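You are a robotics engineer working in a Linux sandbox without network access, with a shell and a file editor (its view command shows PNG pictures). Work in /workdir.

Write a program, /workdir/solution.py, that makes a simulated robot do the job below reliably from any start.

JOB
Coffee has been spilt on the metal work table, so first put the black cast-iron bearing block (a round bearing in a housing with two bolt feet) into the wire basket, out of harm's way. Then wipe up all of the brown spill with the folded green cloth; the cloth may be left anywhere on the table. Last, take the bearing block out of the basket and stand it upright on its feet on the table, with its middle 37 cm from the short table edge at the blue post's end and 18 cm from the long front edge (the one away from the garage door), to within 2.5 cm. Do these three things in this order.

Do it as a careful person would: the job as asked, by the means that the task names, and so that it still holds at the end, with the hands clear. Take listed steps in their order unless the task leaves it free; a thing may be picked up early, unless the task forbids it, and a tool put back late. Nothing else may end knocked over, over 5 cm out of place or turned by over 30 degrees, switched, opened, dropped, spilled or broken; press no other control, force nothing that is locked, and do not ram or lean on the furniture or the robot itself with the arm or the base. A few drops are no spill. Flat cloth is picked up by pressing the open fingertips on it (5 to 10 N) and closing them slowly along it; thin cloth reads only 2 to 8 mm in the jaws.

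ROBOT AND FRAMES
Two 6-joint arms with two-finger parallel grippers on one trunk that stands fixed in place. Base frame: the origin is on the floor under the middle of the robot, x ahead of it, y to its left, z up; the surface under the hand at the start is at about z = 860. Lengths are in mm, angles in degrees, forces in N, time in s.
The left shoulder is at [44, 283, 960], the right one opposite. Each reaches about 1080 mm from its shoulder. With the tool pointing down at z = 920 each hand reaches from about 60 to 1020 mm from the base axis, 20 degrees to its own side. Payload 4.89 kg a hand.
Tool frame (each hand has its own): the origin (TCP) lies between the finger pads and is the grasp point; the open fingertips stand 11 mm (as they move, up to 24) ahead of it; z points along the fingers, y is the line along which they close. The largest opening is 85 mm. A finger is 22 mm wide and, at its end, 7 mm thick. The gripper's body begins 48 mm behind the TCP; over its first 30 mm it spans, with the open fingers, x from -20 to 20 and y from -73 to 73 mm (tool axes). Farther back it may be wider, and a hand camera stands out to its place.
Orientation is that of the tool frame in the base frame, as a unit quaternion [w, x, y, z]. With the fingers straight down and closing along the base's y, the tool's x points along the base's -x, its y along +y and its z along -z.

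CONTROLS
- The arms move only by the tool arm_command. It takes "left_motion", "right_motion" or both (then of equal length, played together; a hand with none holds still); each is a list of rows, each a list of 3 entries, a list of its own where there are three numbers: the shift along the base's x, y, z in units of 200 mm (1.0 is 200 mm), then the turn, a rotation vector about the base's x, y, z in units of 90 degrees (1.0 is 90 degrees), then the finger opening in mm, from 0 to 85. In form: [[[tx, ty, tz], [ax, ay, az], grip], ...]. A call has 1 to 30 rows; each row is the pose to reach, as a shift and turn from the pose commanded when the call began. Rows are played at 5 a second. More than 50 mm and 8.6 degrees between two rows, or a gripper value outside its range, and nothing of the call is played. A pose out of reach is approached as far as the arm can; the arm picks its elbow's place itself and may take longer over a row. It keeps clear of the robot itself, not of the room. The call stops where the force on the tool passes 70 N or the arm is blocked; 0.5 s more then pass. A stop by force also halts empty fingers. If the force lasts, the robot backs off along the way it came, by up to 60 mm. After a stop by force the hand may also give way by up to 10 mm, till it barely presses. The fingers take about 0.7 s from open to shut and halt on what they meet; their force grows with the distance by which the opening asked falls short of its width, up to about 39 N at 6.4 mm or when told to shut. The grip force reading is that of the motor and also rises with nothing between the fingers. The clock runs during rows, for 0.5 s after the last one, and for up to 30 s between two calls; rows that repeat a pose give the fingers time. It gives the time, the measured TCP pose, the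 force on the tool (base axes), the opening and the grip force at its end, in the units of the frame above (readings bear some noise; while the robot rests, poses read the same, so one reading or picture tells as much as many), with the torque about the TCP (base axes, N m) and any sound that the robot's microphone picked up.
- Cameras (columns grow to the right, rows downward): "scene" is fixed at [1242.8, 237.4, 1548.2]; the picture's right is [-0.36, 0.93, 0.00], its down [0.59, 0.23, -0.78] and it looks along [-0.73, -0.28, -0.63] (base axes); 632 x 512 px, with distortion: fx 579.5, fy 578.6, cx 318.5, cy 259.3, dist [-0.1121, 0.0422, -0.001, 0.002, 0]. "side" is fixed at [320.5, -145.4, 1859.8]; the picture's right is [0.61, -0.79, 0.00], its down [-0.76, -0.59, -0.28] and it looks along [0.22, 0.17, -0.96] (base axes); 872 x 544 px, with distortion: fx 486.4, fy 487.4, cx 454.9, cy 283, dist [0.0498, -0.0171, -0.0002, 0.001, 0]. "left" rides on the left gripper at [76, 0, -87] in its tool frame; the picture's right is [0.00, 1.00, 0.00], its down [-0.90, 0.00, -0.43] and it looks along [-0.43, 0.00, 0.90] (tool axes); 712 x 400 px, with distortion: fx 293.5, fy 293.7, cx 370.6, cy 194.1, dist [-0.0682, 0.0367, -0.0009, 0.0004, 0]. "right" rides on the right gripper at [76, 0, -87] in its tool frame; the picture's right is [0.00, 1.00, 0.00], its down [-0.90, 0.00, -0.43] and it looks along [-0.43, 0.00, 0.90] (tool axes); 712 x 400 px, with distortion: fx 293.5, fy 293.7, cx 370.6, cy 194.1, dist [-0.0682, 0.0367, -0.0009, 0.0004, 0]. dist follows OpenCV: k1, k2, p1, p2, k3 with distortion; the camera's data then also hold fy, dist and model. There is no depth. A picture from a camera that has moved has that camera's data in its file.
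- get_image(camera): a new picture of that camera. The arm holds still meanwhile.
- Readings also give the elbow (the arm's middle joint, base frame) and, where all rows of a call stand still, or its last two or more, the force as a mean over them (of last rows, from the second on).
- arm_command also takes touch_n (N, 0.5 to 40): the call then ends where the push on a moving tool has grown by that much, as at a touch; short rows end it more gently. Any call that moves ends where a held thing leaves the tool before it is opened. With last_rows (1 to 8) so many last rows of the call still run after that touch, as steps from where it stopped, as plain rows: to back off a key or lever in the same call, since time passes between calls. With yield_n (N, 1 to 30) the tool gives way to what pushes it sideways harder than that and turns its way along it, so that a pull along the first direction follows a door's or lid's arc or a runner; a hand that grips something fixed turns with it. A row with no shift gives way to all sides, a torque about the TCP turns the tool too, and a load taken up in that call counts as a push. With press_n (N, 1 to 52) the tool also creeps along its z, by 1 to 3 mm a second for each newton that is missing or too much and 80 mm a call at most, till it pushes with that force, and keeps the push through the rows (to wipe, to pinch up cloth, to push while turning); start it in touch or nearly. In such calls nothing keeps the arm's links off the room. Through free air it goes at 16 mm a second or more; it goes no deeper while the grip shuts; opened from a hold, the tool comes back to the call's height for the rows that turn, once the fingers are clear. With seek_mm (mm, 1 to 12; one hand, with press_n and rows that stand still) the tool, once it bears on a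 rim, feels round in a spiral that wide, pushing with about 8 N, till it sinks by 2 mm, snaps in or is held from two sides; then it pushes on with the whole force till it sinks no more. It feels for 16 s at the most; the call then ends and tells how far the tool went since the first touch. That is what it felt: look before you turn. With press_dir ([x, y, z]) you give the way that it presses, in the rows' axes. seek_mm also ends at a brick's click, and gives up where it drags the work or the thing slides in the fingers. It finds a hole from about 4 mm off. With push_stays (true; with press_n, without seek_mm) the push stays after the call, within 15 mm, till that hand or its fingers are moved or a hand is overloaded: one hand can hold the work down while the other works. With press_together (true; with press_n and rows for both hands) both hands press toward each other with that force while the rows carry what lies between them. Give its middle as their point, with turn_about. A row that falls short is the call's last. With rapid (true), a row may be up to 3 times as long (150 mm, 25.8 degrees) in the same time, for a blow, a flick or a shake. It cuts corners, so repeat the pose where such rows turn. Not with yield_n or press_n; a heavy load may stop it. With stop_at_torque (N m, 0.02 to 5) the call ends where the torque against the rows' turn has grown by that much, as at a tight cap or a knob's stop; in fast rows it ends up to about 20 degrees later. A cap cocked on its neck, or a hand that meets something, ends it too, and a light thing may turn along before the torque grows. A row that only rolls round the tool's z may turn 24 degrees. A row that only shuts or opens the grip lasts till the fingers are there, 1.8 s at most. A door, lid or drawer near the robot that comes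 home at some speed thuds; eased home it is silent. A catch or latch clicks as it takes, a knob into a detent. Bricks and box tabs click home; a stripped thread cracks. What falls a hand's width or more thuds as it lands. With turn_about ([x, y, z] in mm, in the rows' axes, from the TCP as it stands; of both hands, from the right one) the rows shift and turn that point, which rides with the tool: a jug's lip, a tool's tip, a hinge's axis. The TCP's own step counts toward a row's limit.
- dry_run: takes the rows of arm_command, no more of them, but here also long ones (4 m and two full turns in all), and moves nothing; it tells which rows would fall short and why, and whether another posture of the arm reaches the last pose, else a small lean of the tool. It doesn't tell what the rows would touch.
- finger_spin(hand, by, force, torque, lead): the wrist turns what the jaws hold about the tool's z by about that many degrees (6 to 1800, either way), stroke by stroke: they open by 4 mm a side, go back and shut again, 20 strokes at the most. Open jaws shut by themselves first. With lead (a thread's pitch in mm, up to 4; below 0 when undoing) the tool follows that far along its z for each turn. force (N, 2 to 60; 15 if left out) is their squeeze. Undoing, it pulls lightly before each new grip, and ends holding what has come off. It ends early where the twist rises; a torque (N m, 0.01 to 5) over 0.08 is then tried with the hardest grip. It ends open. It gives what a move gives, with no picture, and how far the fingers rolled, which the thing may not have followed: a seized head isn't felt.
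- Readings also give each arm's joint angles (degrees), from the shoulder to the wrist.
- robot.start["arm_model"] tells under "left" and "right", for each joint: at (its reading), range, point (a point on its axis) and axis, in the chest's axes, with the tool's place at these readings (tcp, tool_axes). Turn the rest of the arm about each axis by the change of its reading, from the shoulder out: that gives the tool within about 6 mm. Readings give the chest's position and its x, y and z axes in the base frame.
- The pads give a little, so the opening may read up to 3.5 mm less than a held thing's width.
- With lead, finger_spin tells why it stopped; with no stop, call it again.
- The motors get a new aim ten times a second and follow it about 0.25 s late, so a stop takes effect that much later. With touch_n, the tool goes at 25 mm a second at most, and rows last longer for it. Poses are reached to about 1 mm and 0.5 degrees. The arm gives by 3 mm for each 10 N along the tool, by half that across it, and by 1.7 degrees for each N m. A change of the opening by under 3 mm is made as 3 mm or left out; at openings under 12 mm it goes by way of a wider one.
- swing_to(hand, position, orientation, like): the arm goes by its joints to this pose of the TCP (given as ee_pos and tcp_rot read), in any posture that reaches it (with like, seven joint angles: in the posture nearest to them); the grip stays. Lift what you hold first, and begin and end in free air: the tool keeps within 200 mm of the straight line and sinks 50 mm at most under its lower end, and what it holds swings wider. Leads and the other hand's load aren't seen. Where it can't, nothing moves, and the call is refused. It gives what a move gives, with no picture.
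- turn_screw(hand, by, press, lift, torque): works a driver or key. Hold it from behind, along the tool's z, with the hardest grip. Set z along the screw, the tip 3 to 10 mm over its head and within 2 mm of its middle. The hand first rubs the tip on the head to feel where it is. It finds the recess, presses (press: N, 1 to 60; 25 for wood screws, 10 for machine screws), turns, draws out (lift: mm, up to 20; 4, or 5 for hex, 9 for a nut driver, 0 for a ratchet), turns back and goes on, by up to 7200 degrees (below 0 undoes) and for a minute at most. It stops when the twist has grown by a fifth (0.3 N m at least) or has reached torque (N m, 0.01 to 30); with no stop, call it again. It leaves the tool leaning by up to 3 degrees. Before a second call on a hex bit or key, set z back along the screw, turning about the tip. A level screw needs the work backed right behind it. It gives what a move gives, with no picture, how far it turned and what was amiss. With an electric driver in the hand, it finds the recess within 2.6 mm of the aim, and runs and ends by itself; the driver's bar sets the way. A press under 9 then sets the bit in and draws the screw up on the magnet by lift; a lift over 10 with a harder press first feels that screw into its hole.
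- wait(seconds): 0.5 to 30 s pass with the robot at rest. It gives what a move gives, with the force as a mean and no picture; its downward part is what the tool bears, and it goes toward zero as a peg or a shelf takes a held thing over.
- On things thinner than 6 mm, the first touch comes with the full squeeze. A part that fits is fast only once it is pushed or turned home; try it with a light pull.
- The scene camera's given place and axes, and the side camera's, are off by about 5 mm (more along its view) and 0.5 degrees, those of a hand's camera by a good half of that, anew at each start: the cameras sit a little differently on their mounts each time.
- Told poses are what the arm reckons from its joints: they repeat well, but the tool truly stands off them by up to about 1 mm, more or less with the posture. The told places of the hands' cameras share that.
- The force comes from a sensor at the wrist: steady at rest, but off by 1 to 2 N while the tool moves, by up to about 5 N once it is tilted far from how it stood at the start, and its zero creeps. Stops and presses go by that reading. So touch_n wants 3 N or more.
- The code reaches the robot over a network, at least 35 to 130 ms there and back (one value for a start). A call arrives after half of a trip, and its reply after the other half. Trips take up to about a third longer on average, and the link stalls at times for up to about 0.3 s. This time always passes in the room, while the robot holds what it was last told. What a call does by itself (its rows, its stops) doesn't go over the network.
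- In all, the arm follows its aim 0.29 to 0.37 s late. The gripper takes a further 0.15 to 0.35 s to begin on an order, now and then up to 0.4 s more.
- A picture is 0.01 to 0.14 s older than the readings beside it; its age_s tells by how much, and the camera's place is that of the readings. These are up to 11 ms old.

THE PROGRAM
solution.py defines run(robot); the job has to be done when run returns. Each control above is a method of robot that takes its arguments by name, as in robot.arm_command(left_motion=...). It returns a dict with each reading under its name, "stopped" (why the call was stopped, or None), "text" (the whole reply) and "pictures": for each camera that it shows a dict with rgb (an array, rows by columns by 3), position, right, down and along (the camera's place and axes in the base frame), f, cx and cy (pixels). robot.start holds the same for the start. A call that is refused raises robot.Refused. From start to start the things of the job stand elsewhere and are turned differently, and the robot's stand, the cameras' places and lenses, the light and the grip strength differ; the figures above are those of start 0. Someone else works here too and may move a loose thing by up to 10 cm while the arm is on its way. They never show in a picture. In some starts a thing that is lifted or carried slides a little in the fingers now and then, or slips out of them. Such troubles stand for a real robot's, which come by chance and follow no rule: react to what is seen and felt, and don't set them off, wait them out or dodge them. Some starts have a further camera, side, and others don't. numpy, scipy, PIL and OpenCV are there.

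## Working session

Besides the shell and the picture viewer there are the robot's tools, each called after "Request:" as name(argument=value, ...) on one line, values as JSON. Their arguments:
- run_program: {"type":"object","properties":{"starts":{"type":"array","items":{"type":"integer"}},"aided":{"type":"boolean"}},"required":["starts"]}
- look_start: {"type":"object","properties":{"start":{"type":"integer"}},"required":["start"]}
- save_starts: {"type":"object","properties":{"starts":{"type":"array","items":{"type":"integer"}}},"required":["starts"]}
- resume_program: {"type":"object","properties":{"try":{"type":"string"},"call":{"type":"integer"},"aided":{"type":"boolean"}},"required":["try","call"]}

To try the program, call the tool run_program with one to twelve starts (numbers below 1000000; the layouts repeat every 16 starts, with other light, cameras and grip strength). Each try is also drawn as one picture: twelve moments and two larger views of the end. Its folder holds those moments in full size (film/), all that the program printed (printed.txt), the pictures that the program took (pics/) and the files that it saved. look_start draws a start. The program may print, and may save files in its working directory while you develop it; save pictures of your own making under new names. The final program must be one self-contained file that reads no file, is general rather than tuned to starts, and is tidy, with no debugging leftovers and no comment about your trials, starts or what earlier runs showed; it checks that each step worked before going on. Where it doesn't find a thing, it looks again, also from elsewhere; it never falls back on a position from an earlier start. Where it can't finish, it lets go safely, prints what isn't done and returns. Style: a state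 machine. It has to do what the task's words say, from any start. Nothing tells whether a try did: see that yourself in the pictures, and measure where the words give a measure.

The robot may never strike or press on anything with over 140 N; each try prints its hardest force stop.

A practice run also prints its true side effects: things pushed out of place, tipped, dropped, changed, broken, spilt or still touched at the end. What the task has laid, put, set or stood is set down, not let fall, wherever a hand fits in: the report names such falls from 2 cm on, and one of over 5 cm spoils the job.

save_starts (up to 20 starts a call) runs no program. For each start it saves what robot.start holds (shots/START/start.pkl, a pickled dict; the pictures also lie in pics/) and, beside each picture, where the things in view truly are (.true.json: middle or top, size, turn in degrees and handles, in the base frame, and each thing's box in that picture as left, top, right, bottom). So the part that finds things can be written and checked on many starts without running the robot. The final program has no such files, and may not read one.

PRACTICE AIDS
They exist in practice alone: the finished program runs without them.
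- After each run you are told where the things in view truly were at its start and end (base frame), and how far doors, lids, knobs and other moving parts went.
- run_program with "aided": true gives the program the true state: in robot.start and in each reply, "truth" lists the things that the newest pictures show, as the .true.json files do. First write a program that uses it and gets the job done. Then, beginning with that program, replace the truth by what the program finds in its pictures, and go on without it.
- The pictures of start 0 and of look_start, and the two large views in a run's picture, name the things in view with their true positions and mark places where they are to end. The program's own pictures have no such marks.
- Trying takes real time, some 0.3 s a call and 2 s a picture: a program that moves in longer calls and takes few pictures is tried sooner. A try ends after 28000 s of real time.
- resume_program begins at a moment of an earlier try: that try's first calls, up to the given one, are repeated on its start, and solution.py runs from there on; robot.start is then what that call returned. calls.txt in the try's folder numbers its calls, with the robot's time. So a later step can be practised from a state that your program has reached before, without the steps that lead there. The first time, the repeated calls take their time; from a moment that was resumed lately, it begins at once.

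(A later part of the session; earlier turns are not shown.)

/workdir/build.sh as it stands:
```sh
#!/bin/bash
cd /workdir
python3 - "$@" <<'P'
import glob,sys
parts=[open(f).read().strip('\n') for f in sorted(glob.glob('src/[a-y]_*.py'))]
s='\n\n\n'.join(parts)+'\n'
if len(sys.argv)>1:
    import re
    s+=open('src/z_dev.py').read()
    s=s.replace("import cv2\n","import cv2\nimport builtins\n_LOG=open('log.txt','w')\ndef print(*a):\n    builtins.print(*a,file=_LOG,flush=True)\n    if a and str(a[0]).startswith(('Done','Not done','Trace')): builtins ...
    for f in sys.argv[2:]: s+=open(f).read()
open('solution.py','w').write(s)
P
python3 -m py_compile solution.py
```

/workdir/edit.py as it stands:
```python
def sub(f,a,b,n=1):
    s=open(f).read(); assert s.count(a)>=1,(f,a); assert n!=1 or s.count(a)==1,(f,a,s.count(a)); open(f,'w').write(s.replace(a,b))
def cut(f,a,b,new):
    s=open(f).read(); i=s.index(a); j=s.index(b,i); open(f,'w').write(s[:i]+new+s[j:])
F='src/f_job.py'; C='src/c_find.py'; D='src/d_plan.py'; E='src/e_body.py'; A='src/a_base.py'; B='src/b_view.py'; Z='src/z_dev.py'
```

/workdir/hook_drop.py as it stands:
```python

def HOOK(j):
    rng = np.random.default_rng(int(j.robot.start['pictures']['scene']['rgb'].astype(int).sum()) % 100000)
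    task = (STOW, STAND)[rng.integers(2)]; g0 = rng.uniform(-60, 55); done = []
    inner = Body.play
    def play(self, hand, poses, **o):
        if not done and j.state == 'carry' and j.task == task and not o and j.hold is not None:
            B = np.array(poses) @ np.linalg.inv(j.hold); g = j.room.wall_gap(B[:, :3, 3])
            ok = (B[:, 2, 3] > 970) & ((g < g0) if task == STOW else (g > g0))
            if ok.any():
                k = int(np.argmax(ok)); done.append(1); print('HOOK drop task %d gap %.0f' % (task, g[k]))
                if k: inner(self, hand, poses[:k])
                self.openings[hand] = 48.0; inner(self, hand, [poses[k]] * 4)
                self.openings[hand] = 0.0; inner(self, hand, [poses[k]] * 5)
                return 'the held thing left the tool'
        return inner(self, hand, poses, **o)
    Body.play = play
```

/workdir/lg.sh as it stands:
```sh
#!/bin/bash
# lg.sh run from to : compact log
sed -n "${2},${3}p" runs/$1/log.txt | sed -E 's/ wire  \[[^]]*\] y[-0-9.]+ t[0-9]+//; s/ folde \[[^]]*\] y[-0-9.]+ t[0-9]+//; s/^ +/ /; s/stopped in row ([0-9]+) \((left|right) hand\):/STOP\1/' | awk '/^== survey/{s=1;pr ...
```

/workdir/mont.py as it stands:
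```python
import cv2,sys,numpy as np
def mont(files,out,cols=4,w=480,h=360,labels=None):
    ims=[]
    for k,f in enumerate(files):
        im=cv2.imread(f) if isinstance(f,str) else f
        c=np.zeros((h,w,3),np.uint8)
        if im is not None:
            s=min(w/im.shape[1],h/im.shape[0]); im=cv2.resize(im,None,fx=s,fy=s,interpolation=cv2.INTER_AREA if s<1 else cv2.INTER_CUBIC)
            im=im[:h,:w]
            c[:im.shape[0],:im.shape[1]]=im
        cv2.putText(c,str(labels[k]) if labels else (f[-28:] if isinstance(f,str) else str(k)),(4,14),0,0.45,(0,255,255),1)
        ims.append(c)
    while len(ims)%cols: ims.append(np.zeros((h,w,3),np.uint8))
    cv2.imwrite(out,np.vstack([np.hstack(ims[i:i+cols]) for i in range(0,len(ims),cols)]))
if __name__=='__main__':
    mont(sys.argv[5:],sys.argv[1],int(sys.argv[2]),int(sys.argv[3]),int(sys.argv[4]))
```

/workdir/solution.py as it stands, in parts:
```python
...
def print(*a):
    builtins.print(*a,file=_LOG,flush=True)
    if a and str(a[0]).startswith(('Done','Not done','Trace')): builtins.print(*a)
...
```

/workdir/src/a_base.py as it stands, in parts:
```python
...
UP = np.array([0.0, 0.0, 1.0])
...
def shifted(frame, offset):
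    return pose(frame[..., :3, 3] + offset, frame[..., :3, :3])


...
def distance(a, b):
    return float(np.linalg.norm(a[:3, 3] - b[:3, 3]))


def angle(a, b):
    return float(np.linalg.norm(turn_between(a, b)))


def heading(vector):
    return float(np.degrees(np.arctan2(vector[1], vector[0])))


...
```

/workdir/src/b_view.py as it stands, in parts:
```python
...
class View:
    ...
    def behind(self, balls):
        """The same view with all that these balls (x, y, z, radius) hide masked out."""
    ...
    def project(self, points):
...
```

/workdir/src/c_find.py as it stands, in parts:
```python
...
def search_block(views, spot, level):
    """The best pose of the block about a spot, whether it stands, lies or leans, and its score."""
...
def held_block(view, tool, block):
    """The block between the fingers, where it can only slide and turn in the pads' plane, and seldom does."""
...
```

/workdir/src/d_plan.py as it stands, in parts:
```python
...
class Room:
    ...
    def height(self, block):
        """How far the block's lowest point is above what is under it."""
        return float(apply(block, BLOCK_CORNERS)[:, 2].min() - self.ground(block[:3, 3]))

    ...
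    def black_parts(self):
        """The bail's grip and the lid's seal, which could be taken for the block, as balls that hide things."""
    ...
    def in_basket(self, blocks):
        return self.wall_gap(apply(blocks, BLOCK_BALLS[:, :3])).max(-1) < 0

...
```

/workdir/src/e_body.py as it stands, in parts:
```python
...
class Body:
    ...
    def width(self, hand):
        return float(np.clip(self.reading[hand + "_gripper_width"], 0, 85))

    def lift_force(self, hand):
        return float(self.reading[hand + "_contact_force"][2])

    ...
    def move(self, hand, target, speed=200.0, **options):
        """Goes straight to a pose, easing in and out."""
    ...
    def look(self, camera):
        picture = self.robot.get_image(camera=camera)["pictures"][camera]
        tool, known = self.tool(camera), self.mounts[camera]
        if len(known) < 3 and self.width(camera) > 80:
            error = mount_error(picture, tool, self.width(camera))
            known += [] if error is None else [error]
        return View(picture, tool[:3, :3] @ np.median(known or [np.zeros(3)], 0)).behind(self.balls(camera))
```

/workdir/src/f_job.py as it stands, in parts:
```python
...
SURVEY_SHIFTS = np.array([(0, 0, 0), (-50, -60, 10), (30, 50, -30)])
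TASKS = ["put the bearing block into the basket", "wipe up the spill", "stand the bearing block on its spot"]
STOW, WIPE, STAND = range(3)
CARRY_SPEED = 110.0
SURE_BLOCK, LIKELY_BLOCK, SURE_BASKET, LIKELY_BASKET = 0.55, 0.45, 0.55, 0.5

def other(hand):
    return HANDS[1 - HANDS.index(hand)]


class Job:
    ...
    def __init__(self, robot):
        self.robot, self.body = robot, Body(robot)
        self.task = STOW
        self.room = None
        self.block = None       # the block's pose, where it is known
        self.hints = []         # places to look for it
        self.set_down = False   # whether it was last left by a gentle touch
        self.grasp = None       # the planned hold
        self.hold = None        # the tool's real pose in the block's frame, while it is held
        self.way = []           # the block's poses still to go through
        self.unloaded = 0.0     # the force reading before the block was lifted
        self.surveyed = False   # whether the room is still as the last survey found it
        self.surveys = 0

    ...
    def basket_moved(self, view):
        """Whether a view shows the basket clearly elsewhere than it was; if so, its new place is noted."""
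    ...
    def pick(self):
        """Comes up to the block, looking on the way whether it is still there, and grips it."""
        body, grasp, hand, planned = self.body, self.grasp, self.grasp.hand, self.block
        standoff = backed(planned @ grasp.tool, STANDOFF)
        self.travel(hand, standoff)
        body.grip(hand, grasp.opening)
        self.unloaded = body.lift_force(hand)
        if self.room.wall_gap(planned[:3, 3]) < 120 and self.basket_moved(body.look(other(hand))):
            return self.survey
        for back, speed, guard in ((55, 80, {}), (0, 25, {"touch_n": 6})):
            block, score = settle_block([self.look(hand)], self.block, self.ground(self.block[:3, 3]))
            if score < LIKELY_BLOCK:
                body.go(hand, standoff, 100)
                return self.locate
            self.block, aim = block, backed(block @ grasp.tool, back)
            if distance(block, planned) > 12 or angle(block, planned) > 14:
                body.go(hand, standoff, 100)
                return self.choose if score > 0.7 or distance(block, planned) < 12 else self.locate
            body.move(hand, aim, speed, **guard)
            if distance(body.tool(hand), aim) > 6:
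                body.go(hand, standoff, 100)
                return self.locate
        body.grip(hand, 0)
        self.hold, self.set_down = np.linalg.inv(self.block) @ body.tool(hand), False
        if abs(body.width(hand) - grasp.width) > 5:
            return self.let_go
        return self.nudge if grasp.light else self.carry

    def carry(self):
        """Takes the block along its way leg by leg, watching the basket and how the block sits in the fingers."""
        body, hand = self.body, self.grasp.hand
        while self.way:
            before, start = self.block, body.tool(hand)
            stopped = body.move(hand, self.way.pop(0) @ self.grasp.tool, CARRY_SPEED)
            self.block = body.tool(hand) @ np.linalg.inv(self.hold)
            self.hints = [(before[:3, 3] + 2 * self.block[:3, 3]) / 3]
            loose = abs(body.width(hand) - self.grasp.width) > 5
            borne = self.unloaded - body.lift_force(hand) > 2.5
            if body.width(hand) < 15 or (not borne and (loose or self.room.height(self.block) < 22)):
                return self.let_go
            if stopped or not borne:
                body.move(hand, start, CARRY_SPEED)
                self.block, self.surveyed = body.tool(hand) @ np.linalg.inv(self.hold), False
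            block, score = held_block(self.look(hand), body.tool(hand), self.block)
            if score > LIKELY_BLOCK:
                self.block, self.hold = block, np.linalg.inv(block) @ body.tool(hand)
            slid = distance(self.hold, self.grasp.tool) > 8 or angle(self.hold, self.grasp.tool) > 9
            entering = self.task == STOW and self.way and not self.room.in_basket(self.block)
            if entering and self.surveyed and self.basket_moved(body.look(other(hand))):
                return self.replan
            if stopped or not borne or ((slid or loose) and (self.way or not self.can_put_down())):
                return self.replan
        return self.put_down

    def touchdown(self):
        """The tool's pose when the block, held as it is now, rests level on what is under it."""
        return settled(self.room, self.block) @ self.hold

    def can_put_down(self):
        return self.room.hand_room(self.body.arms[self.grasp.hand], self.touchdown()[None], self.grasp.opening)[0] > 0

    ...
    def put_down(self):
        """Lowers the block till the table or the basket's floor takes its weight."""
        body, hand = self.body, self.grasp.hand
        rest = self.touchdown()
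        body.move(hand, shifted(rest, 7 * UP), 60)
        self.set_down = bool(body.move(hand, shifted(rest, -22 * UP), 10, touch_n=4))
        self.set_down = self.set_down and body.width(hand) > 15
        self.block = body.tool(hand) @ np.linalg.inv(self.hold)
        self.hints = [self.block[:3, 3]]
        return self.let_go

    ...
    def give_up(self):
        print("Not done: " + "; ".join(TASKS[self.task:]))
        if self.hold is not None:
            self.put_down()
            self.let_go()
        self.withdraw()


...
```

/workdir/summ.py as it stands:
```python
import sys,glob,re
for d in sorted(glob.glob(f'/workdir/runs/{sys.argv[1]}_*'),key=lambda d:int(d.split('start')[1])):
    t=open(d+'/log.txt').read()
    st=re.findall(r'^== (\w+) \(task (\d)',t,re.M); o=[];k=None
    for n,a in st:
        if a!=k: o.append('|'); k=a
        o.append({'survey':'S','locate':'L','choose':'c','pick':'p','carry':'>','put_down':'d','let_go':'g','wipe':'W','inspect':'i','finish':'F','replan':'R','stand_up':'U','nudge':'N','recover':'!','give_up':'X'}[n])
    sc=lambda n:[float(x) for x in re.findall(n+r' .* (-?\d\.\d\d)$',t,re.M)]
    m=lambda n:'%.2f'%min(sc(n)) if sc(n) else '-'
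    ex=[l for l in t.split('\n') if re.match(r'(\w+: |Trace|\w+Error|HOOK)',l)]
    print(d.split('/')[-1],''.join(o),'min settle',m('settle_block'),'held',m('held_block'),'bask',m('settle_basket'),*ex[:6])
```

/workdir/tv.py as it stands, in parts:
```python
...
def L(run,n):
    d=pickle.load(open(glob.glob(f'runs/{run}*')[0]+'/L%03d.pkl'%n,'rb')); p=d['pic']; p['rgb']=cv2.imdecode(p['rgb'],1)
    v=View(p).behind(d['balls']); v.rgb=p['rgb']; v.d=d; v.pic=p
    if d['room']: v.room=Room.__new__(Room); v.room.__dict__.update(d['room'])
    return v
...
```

```bash
cd /workdir && cat > t6.py <<'E'
import glob,re
for d in sorted(glob.glob('runs/0[1-2]*')):
    try: L=open(d+'/log.txt').read().split('\n')
    except: continue
    st='';out=[];last=None;un=None
    for i,l in enumerate(L):
        m=re.match(r'== (\w+)',l)
        if m:
            if st=='carry':
                nxt=None
                for k in range(i+1,min(i+6,len(L))):
                    mm=re.search(r' w ([\d.]+) f \[.*, (-?[\d.]+)\]',L[k])
                    if mm and float(mm.group(1))>45 and m.group(1)=='let_go': nxt=mm.group(2);break
                if out and (m.group(1)!='put_down' or max(abs(a[2]-b[2]) for a,b in zip(out,out[1:]+out[-1:]))>2.2): print(d[5:],'un',un,' '.join('%d/%.0f/%.1f'%a for a in out),'->',m.group(1),nxt or '')
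                out=[]
            st=m.group(1)
        mm=re.search(r'yaw (-?\d+) err .* w ([\d.]+) f \[.*, (-?[\d.]+)\]',l)
        if mm:
            if st=='carry': out.append((int(mm.group(1)),float(mm.group(2)),float(mm.group(3))))
            if st=='pick' and 'touch' in l: un=mm.group(3)
E
python3 t6.py | cut -c1-230
```

```text
011_start0 un 1.0 -92/31/-6.0 -> replan 
011_start0 un 1.0 -92/31/-6.0 -92/0/0.5 -> let_go 0.7
011_start1 un -3.0 -90/31/-9.7 -91/31/-9.1 -30/31/-3.6 -> let_go -3.7
011_start1 un -0.8 -15/31/-7.8 -> replan 
011_start5 un 1.0 90/31/-5.5 -> replan 
011_start5 un 1.0 90/31/-5.0 -> replan 
011_start5 un 1.0 90/31/-5.1 -> replan 
011_start5 un 1.0 90/31/-5.2 -> replan 
011_start5 un 1.0 90/31/-5.5 90/31/-5.1 -> replan 
011_start5 un 1.0 90/31/-5.1 -> replan 
011_start5 un 1.0 90/31/-5.2 -> replan 
011_start5 un 1.1 90/31/-5.6 90/31/-3.5 -> replan 
011_start5 un 1.1 90/31/-5.2 -> replan 
011_start6 un 2.4 -86/31/-4.6 -85/31/-4.4 -100/31/-4.6 -100/31/26.7 -> let_go 2.1
012_start0 un 1.1 -92/31/2.0 -89/31/13.9 -> replan 
012_start0 un 1.1 -92/31/0.2 -89/31/0.5 -> replan 
012_start6 un 2.3 -86/31/-3.9 -85/31/-3.9 -161/31/-6.9 -161/31/-7.0 -131/31/-6.0 -100/31/-3.9 -100/31/-4.2 -> put_down 
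013_start0 un 1.2 -92/31/-6.0 -122/31/-5.4 -122/31/-5.8 -92/31/-5.5 -92/31/-5.7 -152/31/-5.5 -137/31/-4.9 -> replan 
013_start5 un -0.4 -150/31/1.4 -> let_go -0.1
013_start51 un 0.6 -93/31/-5.9 -3/31/1.1 -> let_go -0.1
013_start51 un 0.4 -63/31/-6.6 -63/0/-0.1 -> let_go 0.1
013_start56 un 0.8 -90/31/-5.0 15/31/-4.9 1/31/-4.6 -> replan 
016_start64 un -0.2 -92/31/-6.4 -122/31/-6.4 -123/31/-6.4 -92/31/-6.2 -93/31/-6.7 -120/31/-6.2 -125/48/0.2 -125/0/0.3 -> let_go 0.1
016_start65 un 0.0 -90/31/-7.1 -45/31/-7.0 0/31/-7.1 -15/31/-7.8 -75/31/0.8 -> let_go -1.0
016_start65 un 0.6 -75/31/-5.8 -75/31/-6.3 -75/31/-5.3 -32/31/-5.5 -30/48/0.5 -30/0/0.3 -> let_go 0.8
016_start66 un 1.2 -15/31/-5.7 -16/31/-5.6 -31/31/-5.3 -51/31/-5.6 -56/48/0.9 -56/0/0.2 -> let_go 0.7
016_start67 un 0.0 -93/31/-7.0 -94/31/-5.7 -108/22/0.3 -> let_go 0.2
016_start67 un 0.9 -109/31/-6.7 -93/21/0.6 -> let_go 1.2
016_start67 un -0.4 -78/31/-6.5 -64/31/-7.1 -48/31/-6.6 -19/31/-6.9 -19/48/-0.5 -18/0/-1.2 -> let_go -0.9
016_start68 un 0.7 -85/31/-5.8 -145/31/-6.0 -160/31/-6.8 -160/31/-6.4 -132/31/-5.5 -127/48/0.6 -127/0/-0.4 -> let_go -0.3
016_start70 un 1.0 -85/31/-5.3 -86/31/-5.7 -103/0/0.4 -> let_go 0.4
016_start70 un 1.2 -86/31/-5.3 -97/21/-5.5 -86/22/16.4 -> replan 
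016_start70 un 1.2 -86/23/23.3 -85/22/14.5 -> replan 
016_start70 un 1.2 -86/22/19.2 -86/23/18.4 -> replan 
016_start70 un 1.2 -86/23/20.0 -86/23/18.0 -> replan 
016_start70 un 1.2 -86/22/18.6 -> let_go 1.4
016_start70 un 0.9 -86/31/-5.8 -> replan 
016_start70 un 0.7 -86/31/-6.1 -86/31/-5.8 -116/31/-5.9 -141/31/-6.1 -146/48/-0.8 -146/0/-0.3 -> let_go -0.5
016_start70 un -0.4 -131/63/2.7 -> let_go -0.5
016_start70 un 0.7 -131/63/-6.9 -131/8/7.3 -> let_go 0.4
016_start71 un 2.6 -84/31/-5.1 6/31/-4.6 -24/31/-4.6 -67/31/-4.1 -69/48/2.4 -69/0/1.9 -> let_go 2.1
016_start74 un 0.6 97/31/-6.1 142/31/-6.2 131/31/-5.9 130/48/0.0 130/0/0.0 -> let_go 0.0
027_start64 un 0.1 -92/31/-6.8 -122/31/-6.1 -92/31/-6.4 -92/31/-6.8 -120/31/-6.3 -125/48/-0.3 -125/0/-0.2 -> let_go -0.1
027_start65 un 0.1 -90/31/-7.0 -45/31/-7.6 0/31/-7.5 0/31/-7.4 -75/31/-0.9 -> let_go -0.8
027_start65 un 0.7 -75/31/-6.1 -75/31/-5.9 -75/31/-5.9 -55/31/-5.8 -50/48/0.4 -50/0/0.5 -> let_go 0.6
027_start66 un 0.9 -16/31/-5.8 -16/31/-5.8 -31/31/-5.4 -51/31/-5.8 -56/48/0.7 -56/0/0.7 -> let_go 0.8
027_start70 un 1.0 -85/31/-5.4 -115/31/1.4 -> let_go 0.8
027_start70 un 1.2 -85/31/-5.0 -101/31/-5.2 -144/31/-6.5 -149/48/0.2 -150/0/0.2 -> let_go 0.0
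027_start71 un 2.1 -84/31/-3.8 6/31/-5.5 -24/31/-5.1 -64/31/-4.3 -67/48/1.2 -68/0/3.0 -> let_go 1.9
027_start74 un 0.4 -83/31/-5.9 7/31/-5.9 -8/31/-5.7 -68/31/-5.5 -83/31/-6.0 -83/31/-5.6 -82/48/0.5 -81/0/0.2 -> let_go 0.4
027_start74 un -0.1 67/31/-4.0 -> replan 
028_start64 un -3.6 -2/63/-10.1 12/63/-10.6 28/63/-9.7 43/63/-8.6 28/63/-9.3 42/63/-9.3 42/63/-9.3 73/63/-7.3 103/63/-5.7 -> let_go 1.1
```

```bash
cd /workdir && python3 - <<'E'
exec(open('edit.py').read())
cut(F,'    def carry(self):','    def touchdown(self):','''    def see_hold(self):
        """Looks how the block sits in the fingers, and tells whether it was seen there."""
        tool = self.body.tool(self.grasp.hand)
        block, score = held_block(self.look(self.grasp.hand), tool, tool @ np.linalg.inv(self.hold))
        if score > LIKELY_BLOCK:
            self.hold = np.linalg.inv(block) @ tool
        self.block = tool @ np.linalg.inv(self.hold)
        return score > LIKELY_BLOCK

    def slid(self):
        return distance(self.hold, self.grasp.tool) > 8 or angle(self.hold, self.grasp.tool) > 9

    def carry(self):
        """Takes the block along its way leg by leg, watching the basket and how the block sits in the fingers."""
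        body, hand = self.body, self.grasp.hand
        while self.way:
            before, start = self.block, body.tool(hand)
            stopped = body.move(hand, self.way.pop(0) @ self.grasp.tool, CARRY_SPEED)
            self.block = body.tool(hand) @ np.linalg.inv(self.hold)
            self.hints = [(before[:3, 3] + 2 * self.block[:3, 3]) / 3]
            loose = abs(body.width(hand) - self.grasp.width) > 5
            propped = body.lift_force(hand) - self.load > 0.6 * BLOCK_WEIGHT
            if body.width(hand) < 15 or (propped and loose):
                return self.let_go
            if propped and self.room.height(self.block) < 22 and (not self.see_hold() or self.slid()):
                return self.let_go
            if stopped or propped:
                body.move(hand, start, CARRY_SPEED)
                self.surveyed = False
            self.load = body.lift_force(hand)
            self.see_hold()
            entering = self.task == STOW and self.way and not self.room.in_basket(self.block)
            if entering and self.surveyed and self.basket_moved(body.look(other(hand))):
                return self.replan
            if stopped or propped or ((self.slid() or loose) and (self.way or not self.can_put_down())):
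                return self.replan
        return self.put_down

''')
sub(F,"        self.unloaded = 0.0     # the force reading before the block was lifted\n","        self.load = 0.0         # the latest force reading with the block's weight; it drifts as the hand turns\n")
sub(F,"self.unloaded = body.lift_force(hand)","self.load = body.lift_force(hand) - BLOCK_WEIGHT")
sub(F,"CARRY_SPEED = 110.0\n","CARRY_SPEED, BLOCK_WEIGHT = 110.0, 6.7\n")
sub(F,"        body.move(hand, shifted(rest, 7 * UP), 60)\n","        body.move(hand, shifted(rest, 7 * UP), 25, touch_n=10)\n")
sub(F,'''        print("Not done: " + "; ".join(TASKS[self.task:]))''','''        print("Not done: " + "; ".join(TASKS[self.task:]))''')
sub(F,'''TASKS = ["put the bearing block into the basket", "wipe up the spill", "stand the bearing block on its spot"]''','''TASKS = ["put the bearing block into the basket", "wipe up the spill", "stand the bearing block on its spot",
         "take the hands away"]''')
E
./build.sh dev hook_drop.py && echo ok
```

```text
ok
```

Request:
run_program(starts=[65,74,67,68,69,72], aided=true)

```text
start 65: the program ran to its end; ended at 429 s after 188 calls; force stops 0; side effects: none; picture: runs/029_start65/film.png
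truly, at the start (base frame, mm): black pillow block bearing middle [855.0, 14.0, 893.0], turned -90.0 degrees; wire parts basket top [570.0, -260.0, 874.0], turned 0.0 degrees; folded cleaning cloth middle [592.0, 235.0, 870.0], turned 128.0 degrees; table front strip top [575.0, -420.0, 860.0], turned -90.0 degrees; wire parts basket middle [570.0, -260.0, 960.0], turned 0.0 degrees; steel spur gear middle [775.0, -555.0, 874.0], turned -90.0 degrees; split coupling cover middle [860.0, 276.0, 892.0], turned -90.0 degrees; dark v-belt sheave middle [855.0, 152.0, 872.0], turned -90.0 degrees; scrubbing brush middle [865.0, -565.0, 877.0], turned -8.0 degrees; bearing inner ring middle [853.0, 14.0, 892.0], turned to 0.0 degrees (shut 0.0, open 360.0); stainless tank lid middle [1000.0, -282.0, 891.0], turned -90.0 degrees; set-screw shaft collar middle [750.0, -630.0, 867.0], turned -90.0 degrees
truly, at the end (base frame, mm): black pillow block bearing middle [621.0, -4.0, 893.0], turned -75.0 degrees; wire parts basket top [564.0, -262.0, 874.0], turned 1.0 degrees; folded cleaning cloth middle [615.0, 248.0, 870.0], turned 130.0 degrees; table front strip top [575.0, -420.0, 860.0], turned -90.0 degrees
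truly, parts that move: bearing inner ring turns from 0 (shut) to 360 (open) degrees: 0 at the start, -66.8 to 0.1 on the way, -65.6 at the end; long puller jaw turns from -4 (shut) to 45 (open) degrees: -0 at the start, -0 to -0 on the way, -0 at the end; short puller jaw turns from -4 (shut) to 45 (open) degrees: -0 at the start, -0 to -0 on the way, -0 at the end; puller forcing screw turns from 0 (shut) to 6912 (open) degrees: 1440 at the start, 1440 to 1440 on the way, 1440 at the end; puller screw point slides from 0 (shut) to 24 (open) mm: 5 at the start, 5 to 5 on the way, 5 at the end
Done.

start 74: the program ran to its end; ended at 437 s after 177 calls; force stops 0; side effects: none; picture: runs/029_start74/film.png
truly, at the start (base frame, mm): black pillow block bearing middle [870.0, 30.0, 893.0], turned -90.0 degrees; wire parts basket top [552.0, -259.0, 874.0], turned 172.0 degrees; folded cleaning cloth middle [613.0, 234.0, 870.0], turned -59.0 degrees; table front strip top [575.0, -420.0, 860.0], turned -90.0 degrees; wire parts basket middle [552.0, -259.0, 960.0], turned 172.0 degrees; split coupling cover middle [860.0, 276.0, 892.0], turned -90.0 degrees; dark v-belt sheave middle [855.0, 152.0, 872.0], turned -90.0 degrees
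truly, at the end (base frame, mm): black pillow block bearing middle [619.0, -8.0, 893.0], turned -83.0 degrees; wire parts basket top [550.0, -261.0, 874.0], turned 172.0 degrees; folded cleaning cloth middle [612.0, 246.0, 870.0], turned -43.0 degrees; table front strip top [575.0, -420.0, 860.0], turned -90.0 degrees
truly, parts that move: bearing inner ring turns from 0 (shut) to 360 (open) degrees: 0 at the start, -13.5 to 0.1 on the way, -12.9 at the end; long puller jaw turns from -4 (shut) to 45 (open) degrees: -0 at the start, -0 to -0 on the way, -0 at the end; short puller jaw turns from -4 (shut) to 45 (open) degrees: -0 at the start, -0 to -0 on the way, -0 at the end; puller forcing screw turns from 0 (shut) to 6912 (open) degrees: 1440 at the start, 1440 to 1440 on the way, 1440 at the end; puller screw point slides from 0 (shut) to 24 (open) mm: 5 at the start, 5 to 5 on the way, 5 at the end
Done.

start 67: the program ran to its end; ended at 826 s after 279 calls; force stops 0; side effects: folded cloth was laid on the spill, not wiped over it; picture: runs/029_start67/film.png
truly, at the start (base frame, mm): black pillow block bearing middle [923.0, 13.0, 893.0], turned -90.0 degrees; wire parts basket top [601.0, -245.0, 874.0], turned -63.0 degrees; folded cleaning cloth middle [711.0, 227.0, 870.0], turned 143.0 degrees; table front strip top [625.0, -420.0, 860.0], turned -90.0 degrees; wire parts basket middle [601.0, -245.0, 960.0], turned -63.0 degrees
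truly, at the end (base frame, mm): black pillow block bearing middle [783.0, -258.0, 918.0], turned -93.0 degrees; wire parts basket top [601.0, -245.0, 874.0], turned -63.0 degrees; folded cleaning cloth middle [711.0, 227.0, 870.0], turned 143.0 degrees; table front strip top [625.0, -420.0, 860.0], turned -90.0 degrees
truly, parts that move: bearing inner ring turns from 0 (shut) to 360 (open) degrees: 0 at the start, 0 to 1.8 on the way, 1.8 at the end; long puller jaw turns from -4 (shut) to 45 (open) degrees: -0 at the start, -0 to -0 on the way, -0 at the end; short puller jaw turns from -4 (shut) to 45 (open) degrees: -0 at the start, -0 to -0 on the way, -0 at the end; puller forcing screw turns from 0 (shut) to 6912 (open) degrees: 1440 at the start, 1440 to 1440 on the way, 1440 at the end; puller screw point slides from 0 (shut) to 24 (open) mm: 5 at the start, 5 to 5 on the way, 5 at the end; grease gun nozzle slides from 0 (shut) to 14 (open) mm: -0 at the start, -0 to -0 on the way, -0 at the end; press-fit bronze bush slides from 0 (shut) to 24 (open) mm: 0 at the start, 0 to 0 on the way, 0 at the end
Not done: put the bearing block into the basket; wipe up the spill; stand the bearing block on its spot; take the hands away

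start 68: the program ran to its end; ended at 403 s after 163 calls; force stops 0; side effects: none; picture: runs/029_start68/film.png
truly, at the start (base frame, mm): black pillow block bearing middle [807.0, -18.0, 893.0], turned -90.0 degrees; wire parts basket top [506.0, -307.0, 874.0], turned -85.0 degrees; folded cleaning cloth middle [577.0, 215.0, 870.0], turned -77.0 degrees; table front strip top [525.0, -470.0, 860.0], turned -90.0 degrees; wire parts basket middle [506.0, -307.0, 960.0], turned -85.0 degrees; split coupling cover middle [810.0, 226.0, 892.0], turned -90.0 degrees; dark v-belt sheave middle [805.0, 102.0, 872.0], turned -90.0 degrees; bearing inner ring middle [805.0, -18.0, 892.0], turned to 0.0 degrees (shut 0.0, open 360.0); polished stepped shaft middle [872.0, 76.0, 873.0], turned -90.0 degrees
truly, at the end (base frame, mm): black pillow block bearing middle [571.0, -56.0, 893.0], turned -160.0 degrees; wire parts basket top [504.0, -307.0, 874.0], turned -85.0 degrees; folded cleaning cloth middle [561.0, 203.0, 870.0], turned -77.0 degrees; table front strip top [525.0, -470.0, 860.0], turned -90.0 degrees; wire parts basket middle [504.0, -307.0, 960.0], turned -85.0 degrees
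truly, parts that move: bearing inner ring turns from 0 (shut) to 360 (open) degrees: 0 at the start, -2.5 to 2.3 on the way, 2.2 at the end; long puller jaw turns from -4 (shut) to 45 (open) degrees: -0 at the start, -0 to -0 on the way, -0 at the end; short puller jaw turns from -4 (shut) to 45 (open) degrees: -0 at the start, -0 to -0 on the way, -0 at the end; puller forcing screw turns from 0 (shut) to 6912 (open) degrees: 1440 at the start, 1440 to 1440 on the way, 1440 at the end; puller screw point slides from 0 (shut) to 24 (open) mm: 5 at the start, 5 to 5 on the way, 5 at the end
Done.

start 69: the program ran to its end; ended at 377 s after 162 calls; force stops 0; side effects: none; picture: runs/029_start69/film.png
truly, at the start (base frame, mm): black pillow block bearing middle [804.0, 53.0, 893.0], turned -90.0 degrees; wire parts basket top [520.0, -210.0, 874.0], turned 0.0 degrees; folded cleaning cloth middle [463.0, 286.0, 870.0], turned -179.0 degrees; table front strip top [525.0, -370.0, 860.0], turned -90.0 degrees; wire parts basket middle [520.0, -210.0, 960.0], turned 0.0 degrees; split coupling cover middle [810.0, 326.0, 892.0], turned -90.0 degrees; bearing inner ring middle [802.0, 53.0, 892.0], turned to 0.0 degrees (shut 0.0, open 360.0); dark v-belt sheave middle [805.0, 202.0, 872.0], turned -90.0 degrees; polished stepped shaft middle [872.0, 176.0, 873.0], turned -90.0 degrees; stainless tank lid middle [950.0, -232.0, 891.0], turned -90.0 degrees; brass terminal plate middle [969.0, -121.0, 894.0], turned -90.0 degrees; steel spur gear middle [725.0, -505.0, 874.0], turned -90.0 degrees
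truly, at the end (base frame, mm): black pillow block bearing middle [579.0, 45.0, 893.0], turned -151.0 degrees; wire parts basket top [520.0, -210.0, 874.0], turned 0.0 degrees; folded cleaning cloth middle [564.0, 305.0, 870.0], turned -178.0 degrees; table front strip top [525.0, -370.0, 860.0], turned -90.0 degrees
truly, parts that move: bearing inner ring turns from 0 (shut) to 360 (open) degrees: 0 at the start, 0 to 23.8 on the way, 19.5 at the end; long puller jaw turns from -4 (shut) to 45 (open) degrees: -0 at the start, -0 to -0 on the way, -0 at the end; short puller jaw turns from -4 (shut) to 45 (open) degrees: -0 at the start, -0 to -0 on the way, -0 at the end; puller forcing screw turns from 0 (shut) to 6912 (open) degrees: 1440 at the start, 1440 to 1440 on the way, 1440 at the end; puller screw point slides from 0 (shut) to 24 (open) mm: 5 at the start, 5 to 5 on the way, 5 at the end
Done.

start 72: the program ran to its end; ended at 522 s after 219 calls; force stops 0; side effects: none; picture: runs/029_start72/film.png
truly, at the start (base frame, mm): black pillow block bearing middle [855.0, -22.0, 893.0], turned -90.0 degrees; wire parts basket top [570.0, -310.0, 874.0], turned 0.0 degrees; folded cleaning cloth middle [545.0, 227.0, 870.0], turned -175.0 degrees; table front strip top [575.0, -470.0, 860.0], turned -90.0 degrees; wire parts basket middle [570.0, -310.0, 960.0], turned 0.0 degrees; split coupling cover middle [860.0, 226.0, 892.0], turned -90.0 degrees; dark v-belt sheave middle [855.0, 102.0, 872.0], turned -90.0 degrees; bearing inner ring middle [853.0, -22.0, 892.0], turned to 0.0 degrees (shut 0.0, open 360.0)
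truly, at the end (base frame, mm): black pillow block bearing middle [621.0, -50.0, 893.0], turned -76.0 degrees; wire parts basket top [572.0, -311.0, 874.0], turned 0.0 degrees; folded cleaning cloth middle [610.0, 208.0, 870.0], turned -175.0 degrees; table front strip top [575.0, -470.0, 860.0], turned -90.0 degrees
truly, parts that move: bearing inner ring turns from 0 (shut) to 360 (open) degrees: 0 at the start, -0.1 to 12.8 on the way, 8.8 at the end; long puller jaw turns from -4 (shut) to 45 (open) degrees: -0 at the start, -0 to -0 on the way, -0 at the end; short puller jaw turns from -4 (shut) to 45 (open) degrees: -0 at the start, -0 to -0 on the way, -0 at the end; puller forcing screw turns from 0 (shut) to 6912 (open) degrees: 1440 at the start, 1440 to 1440 on the way, 1440 at the end; puller screw point slides from 0 (shut) to 24 (open) mm: 5 at the start, 5 to 5 on the way, 5 at the end
Done.
```

```bash
cd /workdir && python3 summ.py 029 | cut -c1-420; grep -n "^==" runs/029_start67/log.txt | head -40 | tr '\n' ' '
```

```text
029_start65 |SLcp>dgc|WiWi|Lcp>gSLcpNgSLcp>dgc|F min settle 0.39 held 0.71 bask - HOOK drop task 2 gap -44
029_start67 |SLcpcp>gLcpcp>gSLLLLLSLLLLSLLLLSLLLLSLLLLSLLLLSLLLLSLLLLSLLLLSLX min settle 0.50 held 0.66 bask - HOOK drop task 0 gap 23
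029_start68 |SLcp>gSLcpNgSLcp>dgc|Wi|Lcp>dgc|F min settle 0.39 held 0.65 bask - HOOK drop task 0 gap -21
029_start69 |SLcp>gLcp>gLcp>gSLcp>dgc|Wi|Lcp>dgc|F min settle 0.59 held 0.65 bask - HOOK drop task 0 gap 52
029_start72 |SLcp>gSLcp>gLcp>gSLcpNgSLcp>dgc|Wi|Lcp>dgc|F min settle 0.60 held 0.63 bask - HOOK drop task 0 gap -56
029_start74 |SLcp>gSLcpNgSLcp>dgc|WiWi|Lcp>dgc|F min settle 0.73 held 0.64 bask - HOOK drop task 0 gap 24
1:== survey (task 0) 24:== locate (task 0) 34:== choose (task 0) 36:== pick (task 0) 42:== choose (task 0) 44:== pick (task 0) 53:== carry (task 0) 57:== let_go (task 0) 62:== locate (task 0) 72:== choose (task 0) 74:== pick (task 0) 81:== choose (task 0) 83:== pick (task 0) 92:== carry (task 0) 111:== let_go (task 0) 116:== survey (task 0) 138:== locate (task 0) 144:== locate (task 0) 155:== locate (task 0) 161:== locate (task 0) 172:== locate (task 0) 173:== survey (task 0) 194:== locate (task 0) 204:== locate (task 0) 214:== locate (task 0) 225:== locate (task 0) 226:== survey (task 0) 246:== locate (task 0) 253:== locate (task 0) 264:== locate (task 0) 274:== locate (task 0) 275:== survey (task 0) 296:== locate (task 0) 306:== locate (task 0) 316:== locate (task 0) 323:== locate (task 0) 324:== survey (task 0) 344:== locate (task 0) 354:== locate (task 0) 364:== locate (task 0) 
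```

View /workdir/runs/029_start67/film.png

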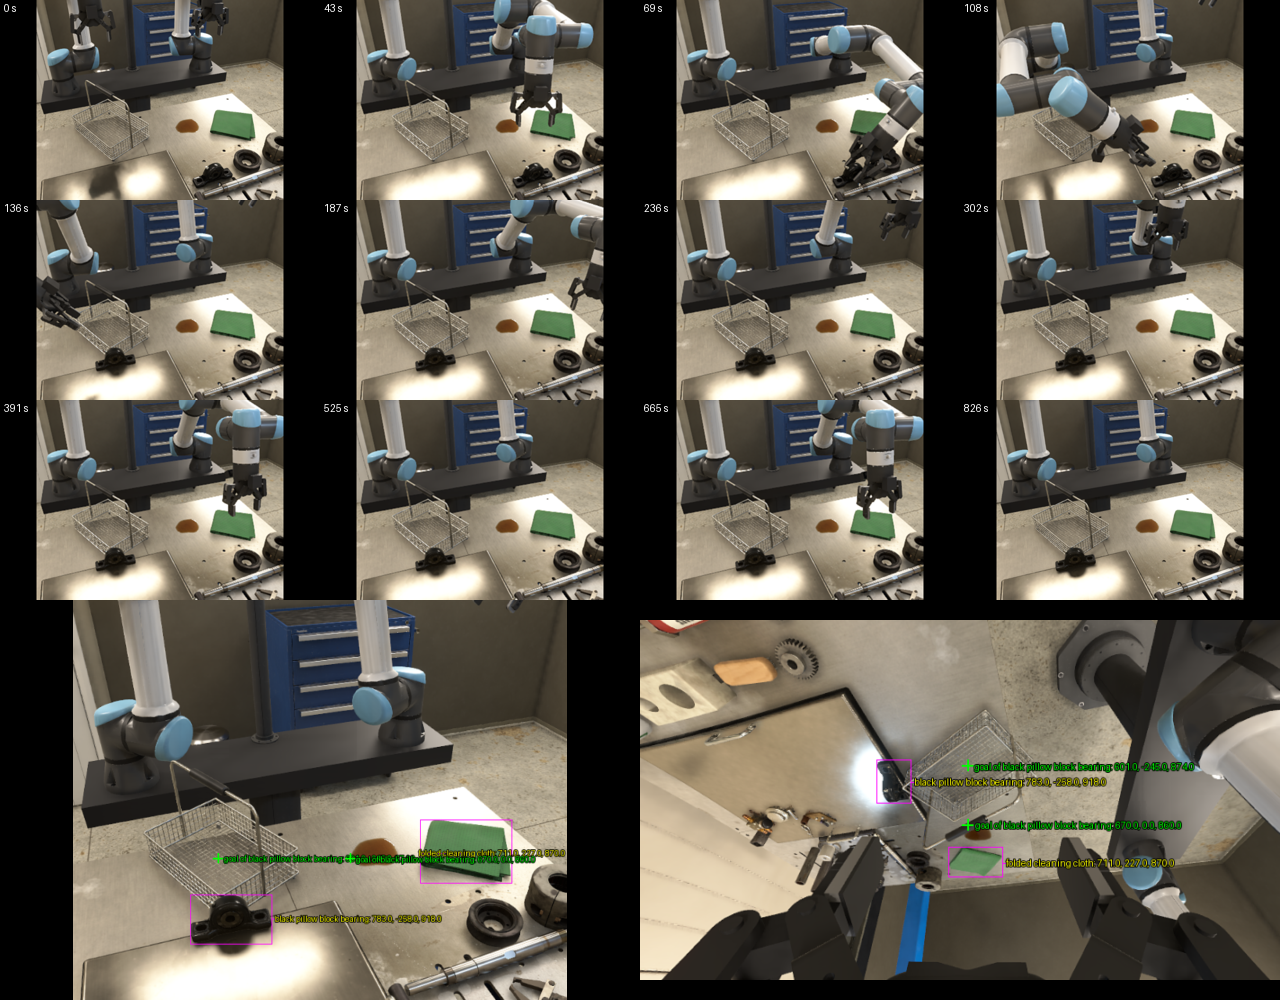

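```bash
cd /workdir && ./lg.sh 029_start67 34 62; echo ...; ./lg.sh 029_start67 100 195 | cut -c1-120; cat tv.py | head -30; cat cases.py
```

```text
== choose (task 0)
 way left  (915,22,907|-93) (815,8,907|-33) (772,-13,907|-3) (693,-34,907|-3) (650,-92,988|-18) (622,-213,988|-48) (615,-235,965|-63) (600,-242,921|-63)
== pick (task 0)
 t55.3 l n8 [928 104 998] yaw -90 err 0.8 w 85.0 f [0.3, 0.8, 0.0]   
 t57.8 l n6 [928 103 997] yaw -90 err 1.1 w 48.3 f [-0.1, 0.8, -0.3]   
 look 6 left black [923, 13, 893] y-90.0 t0
 settle_block [923  14 892] yaw 91 tilt 0 roll 0 0.82
 t59.5 l n3 [927 102 998] yaw -90 err 0.8 w 48.3 f [0.2, 0.9, -0.3]   
== choose (task 0)
 way left  (922,8,907|-93) (915,22,907|-93) (758,15,907|-108) (701,-84,988|-78) (679,-113,988|-93) (643,-220,988|-78) (600,-242,921|-78)
== pick (task 0)
 t63.4 l n3 [919 103 998] yaw -89 err 1.1 w 48.3 f [0.7, 0.8, 0.7]   
 look 7 left black [923, 13, 893] y-90.0 t0
 settle_block [924  14 892] yaw 92 tilt 0 roll -0 0.81
 t65.9 l n7 [917  55 940] yaw -89 err 0.8 w 48.3 f [0.4, 1.4, 0.9]   
 look 8 left black [923, 13, 893] y-90.0 t0
 settle_block [923  14 892] yaw 91 tilt 0 roll -0 0.81
 t69.3 l n11 [919  19 898] yaw -89 err 0.4 w 48.3 f [1.1, 0.8, 0.3] {'touch_n': 6}  
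 t71.9 l n6 [919  20 898] yaw -89 err 0.3 w 31.1 f [0.3, 1.1, 0.4]   
== carry (task 0)
 t73.3 l n3 [918  13 916] yaw -94 err 2.7 w 31.1 f [1.4, 1.3, 3.6]   
 look 9 left black [922, 9, 893] y-94.0 t0
 held_block [922   9 891] yaw 86 tilt 1 roll 0 0.70
== let_go (task 0)
 t76.8 l n6 [918  13 916] yaw -94 err 0.1 w 47.9 f [0.3, 1.2, 0.0]   
 t78.6 l n5 [921  45 951] yaw -94 err 3.2 w 47.9 f [0.5, 0.6, 0.8]   
 look 10 left black [922, 9, 893] y-94.0 t0
 settle_block [923  10 893] yaw 87 tilt 1 roll -1 0.88
== locate (task 0)
...
 held_block [924  10 943] yaw 87 tilt 2 roll -0 0.75
 look 19 left black [923, 8, 944] y-93.0 t1
 t124.8 r n15 [ 810 -248  950] yaw 87 err 1.2 w 31.1 f [1.2, 1.6, -6.5]   
 look 20 right black [814, -243, 944] y-93.0 t1
 held_block [ 815 -240  944] yaw 87 tilt 1 roll 0 0.66
 look 21 left black [814, -243, 944] y-93.0 t1
 find_basket [ 599 -230  865] yaw 30 tilt 1 roll -1 0.56
HOOK drop task 0 gap 23
 t127.7 r n3 [ 782 -261  967] yaw 87 err 0.9 w 31.1 f [1.6, 1.4, -6.4]   
 t129.5 r n4 [ 767 -269  977] yaw 87 err 0.3 w 47.9 f [1.3, 1.3, 0.1]   
 t131.3 r n5 [ 767 -269  976] yaw 87 err 0.3 w 0.0 f [1.5, 1.4, -0.2]   
== let_go (task 0)
 t133.9 r n6 [ 767 -269  976] yaw 87 err 0.1 w 48.3 f [1.2, 1.1, 0.0]   
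 t136.4 r n9 [ 764 -352 1076] yaw 87 err 0.5 w 48.3 f [1.2, 1.6, -0.2]   
 look 22 right black [783, -258, 918] y-93.0 t0
 settle_block [ 783 -259  919] yaw 86 tilt 0 roll -0 0.50
== survey (task 0)
 find_basket [ 601 -242  858] yaw 27 tilt 1 roll 1 0.75
 table [495. 370.] spot [672.  -2.] cloth [708 226 860] yaw 52 tilt 0 roll 0 spill 1268 [651.  53. 860.]
== locate (task 0)
 t174.2 l n15 [ 489  370 1292] yaw -80 err 0.8 w 85.0 f [0.5, 1.2, 0.1]   
 t177.7 r n13 [ 781 -288 1108] yaw 80 err 1.2 w 85.0 f [0.5, 0.1, 0.1]   
 look 27 right black [783, -258, 918] y-93.0 t0
 search_block [ 828 -167  907] yaw -102 tilt 81 roll -81 0.19
 search_block [ 794 -226  918] yaw 73 tilt 0 roll -0 0.34
== locate (task 0)
 t182.8 r n13 [ 506 -540 1289] yaw 75 err 0.5 w 85.0 f [1.3, 1.0, 0.0]   
 t186.7 l n15 [ 874  215 1033] yaw -60 err 0.7 w 85.0 f [0.4, 0.5, 0.4]   
 look 28 left black [1175, 272, 888] y-90.0 t0
 search_block [930 143 874] yaw -91 tilt 97 roll 83 0.50
 search_block [909 282 916] yaw -59 tilt 28 roll 10 0.51
 search_block [930  25 874] yaw -89 tilt 97 roll 83 0.38
 search_block [930  25 874] yaw -89 tilt 97 roll 83 0.38
 t191.8 l n6 [ 873  344 1049] yaw -60 err 0.7 w 85.0 f [0.3, 0.9, -1.1]   
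 look 29 left black [1175, 272, 888] y-90.0 t0
 search_block [920 277 892] yaw -85 tilt 0 roll 0 0.42
== locate (task 0)
 t197.3 l n14 [ 489  369 1292] yaw -80 err 1.1 w 85.0 f [0.5, 0.5, 0.3]   
 t200.8 r n13 [ 775 -292 1067] yaw 80 err 1.1 w 85.0 f [0.1, 0.0, 0.6]   
 look 30 right black [783, -258, 918] y-93.0 t0
 search_block [ 795 -229  918] yaw -109 tilt 0 roll 0 0.39
 search_block [ 829 -162  907] yaw -102 tilt 81 roll -81 0.17
== locate (task 0)
 t206.1 r n13 [ 506 -539 1288] yaw 75 err 0.9 w 85.0 f [1.2, 0.8, 0.1]   
 t210.0 l n15 [ 905  292 1021] yaw -80 err 1.1 w 85.0 f [0.4, 0.4, 0.3]   
 look 31 left black [1175, 272, 888] y-90.0 t0
 search_block [905 159 902] yaw -83 tilt 87 roll -62 0.46
 search_block [928 243 928] yaw -77 tilt 55 roll -9 0.45
 search_block [1039  133  874] yaw 173 tilt 97 roll 83 0.41
 search_block [803 255 928] yaw -112 tilt 53 roll 5 0.33
 t214.7 l n4 [ 893  230 1037] yaw -80 err 1.0 w 85.0 f [1.0, 0.9, -0.2]   
 look 32 left black [1175, 272, 888] y-90.0 t0
 search_block [896 181 898] yaw 60 tilt 87 roll -68 0.45
== locate (task 0)
== survey (task 0)
 find_basket [ 600 -241  858] yaw 27 tilt 1 roll 1 0.78
 table [495. 370.] spot [672.  -2.] cloth [710 227 860] yaw 54 tilt 0 roll 0 spill 1426 [655.  53. 860.]
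== locate (task 0)
 t254.4 l n9 [ 865  313 1053] yaw 0 err 1.0 w 85.0 f [-0.1, -0.2, -0.3]   
import pickle,numpy as np,cv2,glob,time
from mont import mont
for f in sorted(glob.glob('src/[a-f]_*.py')): exec(open(f).read())
def tool_of(st,h):
    q=st[h+'_tcp_rot']; return pose(st[h+'_ee_pos'],Rotation.from_quat(list(q[1:])+list(q[:1])).as_matrix())
def balls_of(st,start,cam):
    out=[]
    for h in HANDS:
        T=tool_of(st,h); w=min(85,max(0,st[h+'_gripper_width']))
        b=np.vstack([finger_balls(w),palm_balls(w)])
        if h==cam: b=b[b[:,0]<45]
        out.append(np.column_stack([apply(T,b[:,:3]),b[:,3]+(5 if h==cam else 15)]))
        c=Arm(start,h).solve(T)[2]
        out.append(np.column_stack([c,np.full(len(c),65.)]))
    return np.vstack(out)
S=(18,19,20,22,23,27,31,41)
def data(s):
    d=pickle.load(open(f'runs/009_start{s}/data.pkl','rb'))
    E={h:np.median([mount_error(v['pic'],tool_of(v['state'],h),85) for v in list(d['shots'].values())[:4] if v['cam']==h],0) for h in HANDS}
    V={t:View(v['pic'],tool_of(v['state'],v['cam'])[:3,:3]@E[v['cam']] if v['cam'] in E else (0,0,0)).behind(balls_of(v['state'],d['start'],v['cam'])) for t,v in d['shots'].items()}
    for t in V: V[t].rgb=d['shots'][t]['pic']['rgb']
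    tr={}
    for v in d['shots'].values():
        for t in v['truth']: tr[t['name']]=t
    return V,tr,d

def L(run,n):
    d=pickle.load(open(glob.glob(f'runs/{run}*')[0]+'/L%03d.pkl'%n,'rb')); p=d['pic']; p['rgb']=cv2.imdecode(p['rgb'],1)
    v=View(p).behind(d['balls']); v.rgb=p['rgb']; v.d=d; v.pic=p
    if d['room']: v.room=Room.__new__(Room); v.room.__dict__.update(d['room'])
exec(open('tv.py').read())
import os
def case(run,n):
    """Job with room and fitted block from looks n-1,n of a run."""
    s=int(run.split('start')[1]); st=pickle.load(open(f'shots/{s%16}/start.pkl','rb'))
    class R: start=st; Refused=KeyError
    j=Job(R); V=[L(run,k) for k in (n-1,n)]; j.room=V[1].room; j.surveyed=True; j.set_down=False
    t=np.array(V[1].d['truth']['black']['centre'],float); j.V=V
    j.block,sc=search_block([v.behind(j.room.black_parts()) for v in V],t,j.ground(t)); j.task=STOW if len(j.room.spill) else STAND
    return j
CASES={64:24,65:34,66:44,67:64,68:27,70:72,71:20,74:18}
if __name__=='__main__':
    ims=[]
    for s,n in CASES.items():
        j=case('016_start%d'%s,n); b=j.block; r=j.room; v=j.V[1]
        print(s,'in basket frame',to_local(r.basket,b[:3,3]).round(),'yaw',round(heading(b[:3,0])-heading(r.basket[:3,0]))%360,'up',b[2,:3].round(2),'table',to_local(r.table,b[:3,3]).round(),'block_room %.0f'%r.block_room(b[None])[0])
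        print('    ',[(g.hand[0],int(access(r,j.body.arms,g,b[None])[0])) for g in grasps_of(b,(52,40,25,10,-15,-40))])
        im=draw(v,[b]); c=v.project(b[:3,3]).astype(int); x=np.clip(c[0]-170,0,712-340); y=np.clip(c[1]-140,0,400-280)
        ims.append(im[y:y+280,x:x+340])
    cv2.imwrite('v/a.png',np.vstack([np.hstack(ims[:4]),np.hstack(ims[4:])]))
```

```bash
cd /workdir && sed -n 30,60p tv.py; cat > t7.py <<'E'
exec(open('tv.py').read())
ims=[]
for n in (22,27,30):
    v=L('029_start67',n); m=v.behind(v.room.black_parts())
    im=v.rgb.copy().astype(float); im[...,0]=np.where(m.clear<0.9,0.6*im[...,0]+100,im[...,0])
    t=np.array([783,-258,918.]); 
    print(n,[ (np.round(b[:3,3]),round(heading(b[:3,0])),round(s,2)) for b,s in (search_block([m],t,886),search_block([v],t,886))])
    c=v.project(t).astype(int); x=np.clip(c[0]-170,0,712-340); y=np.clip(c[1]-140,0,400-280)
    ims.append(im[y:y+280,x:x+340,::-1].astype(np.uint8))
cv2.imwrite('v/a.png',np.hstack(ims))
E
python3 t7.py
```

```text
    if d['room']: v.room=Room.__new__(Room); v.room.__dict__.update(d['room'])
    return v
def draw(v,frames=(),parts=None,gam=0.7,k=1):
    im=cv2.resize((255*(v.rgb[...,::-1]/255.)**gam).astype(np.uint8),None,fx=k,fy=k,interpolation=cv2.INTER_CUBIC)
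    for F,c in zip(frames,((0,0,255),(0,255,0),(255,0,0))):
        if F is None: continue
        for q in v.project(apply(F,outline(v,F,parts or BLOCK_PARTS,3)[0])): cv2.circle(im,(int((q[0]+.5)*k),int((q[1]+.5)*k)),1,c,-1)
    return im
def true_block(v):
    t=v.d['truth'].get('black')
    if t is None: return None
    F=pose(np.array(t['centre'],float)-[0,0,1],turn(t['yaw']*UP))
    G=[F,F@pose(rotation=turn(180*UP))]
    return G[int(np.argmax([block_likeness([v],g[None],2.0)[0] for g in G]))]
22 [(array([ 783., -261.,  919.]), 85, 0.52), (array([ 782., -258.,  918.]), 87, 0.69)]
27 [(array([ 789., -256.,  920.]), -102, 0.43), (array([ 783., -257.,  919.]), 86, 0.64)]
30 [(array([ 785., -256.,  921.]), 82, 0.52), (array([ 783., -258.,  918.]), 86, 0.7)]
```

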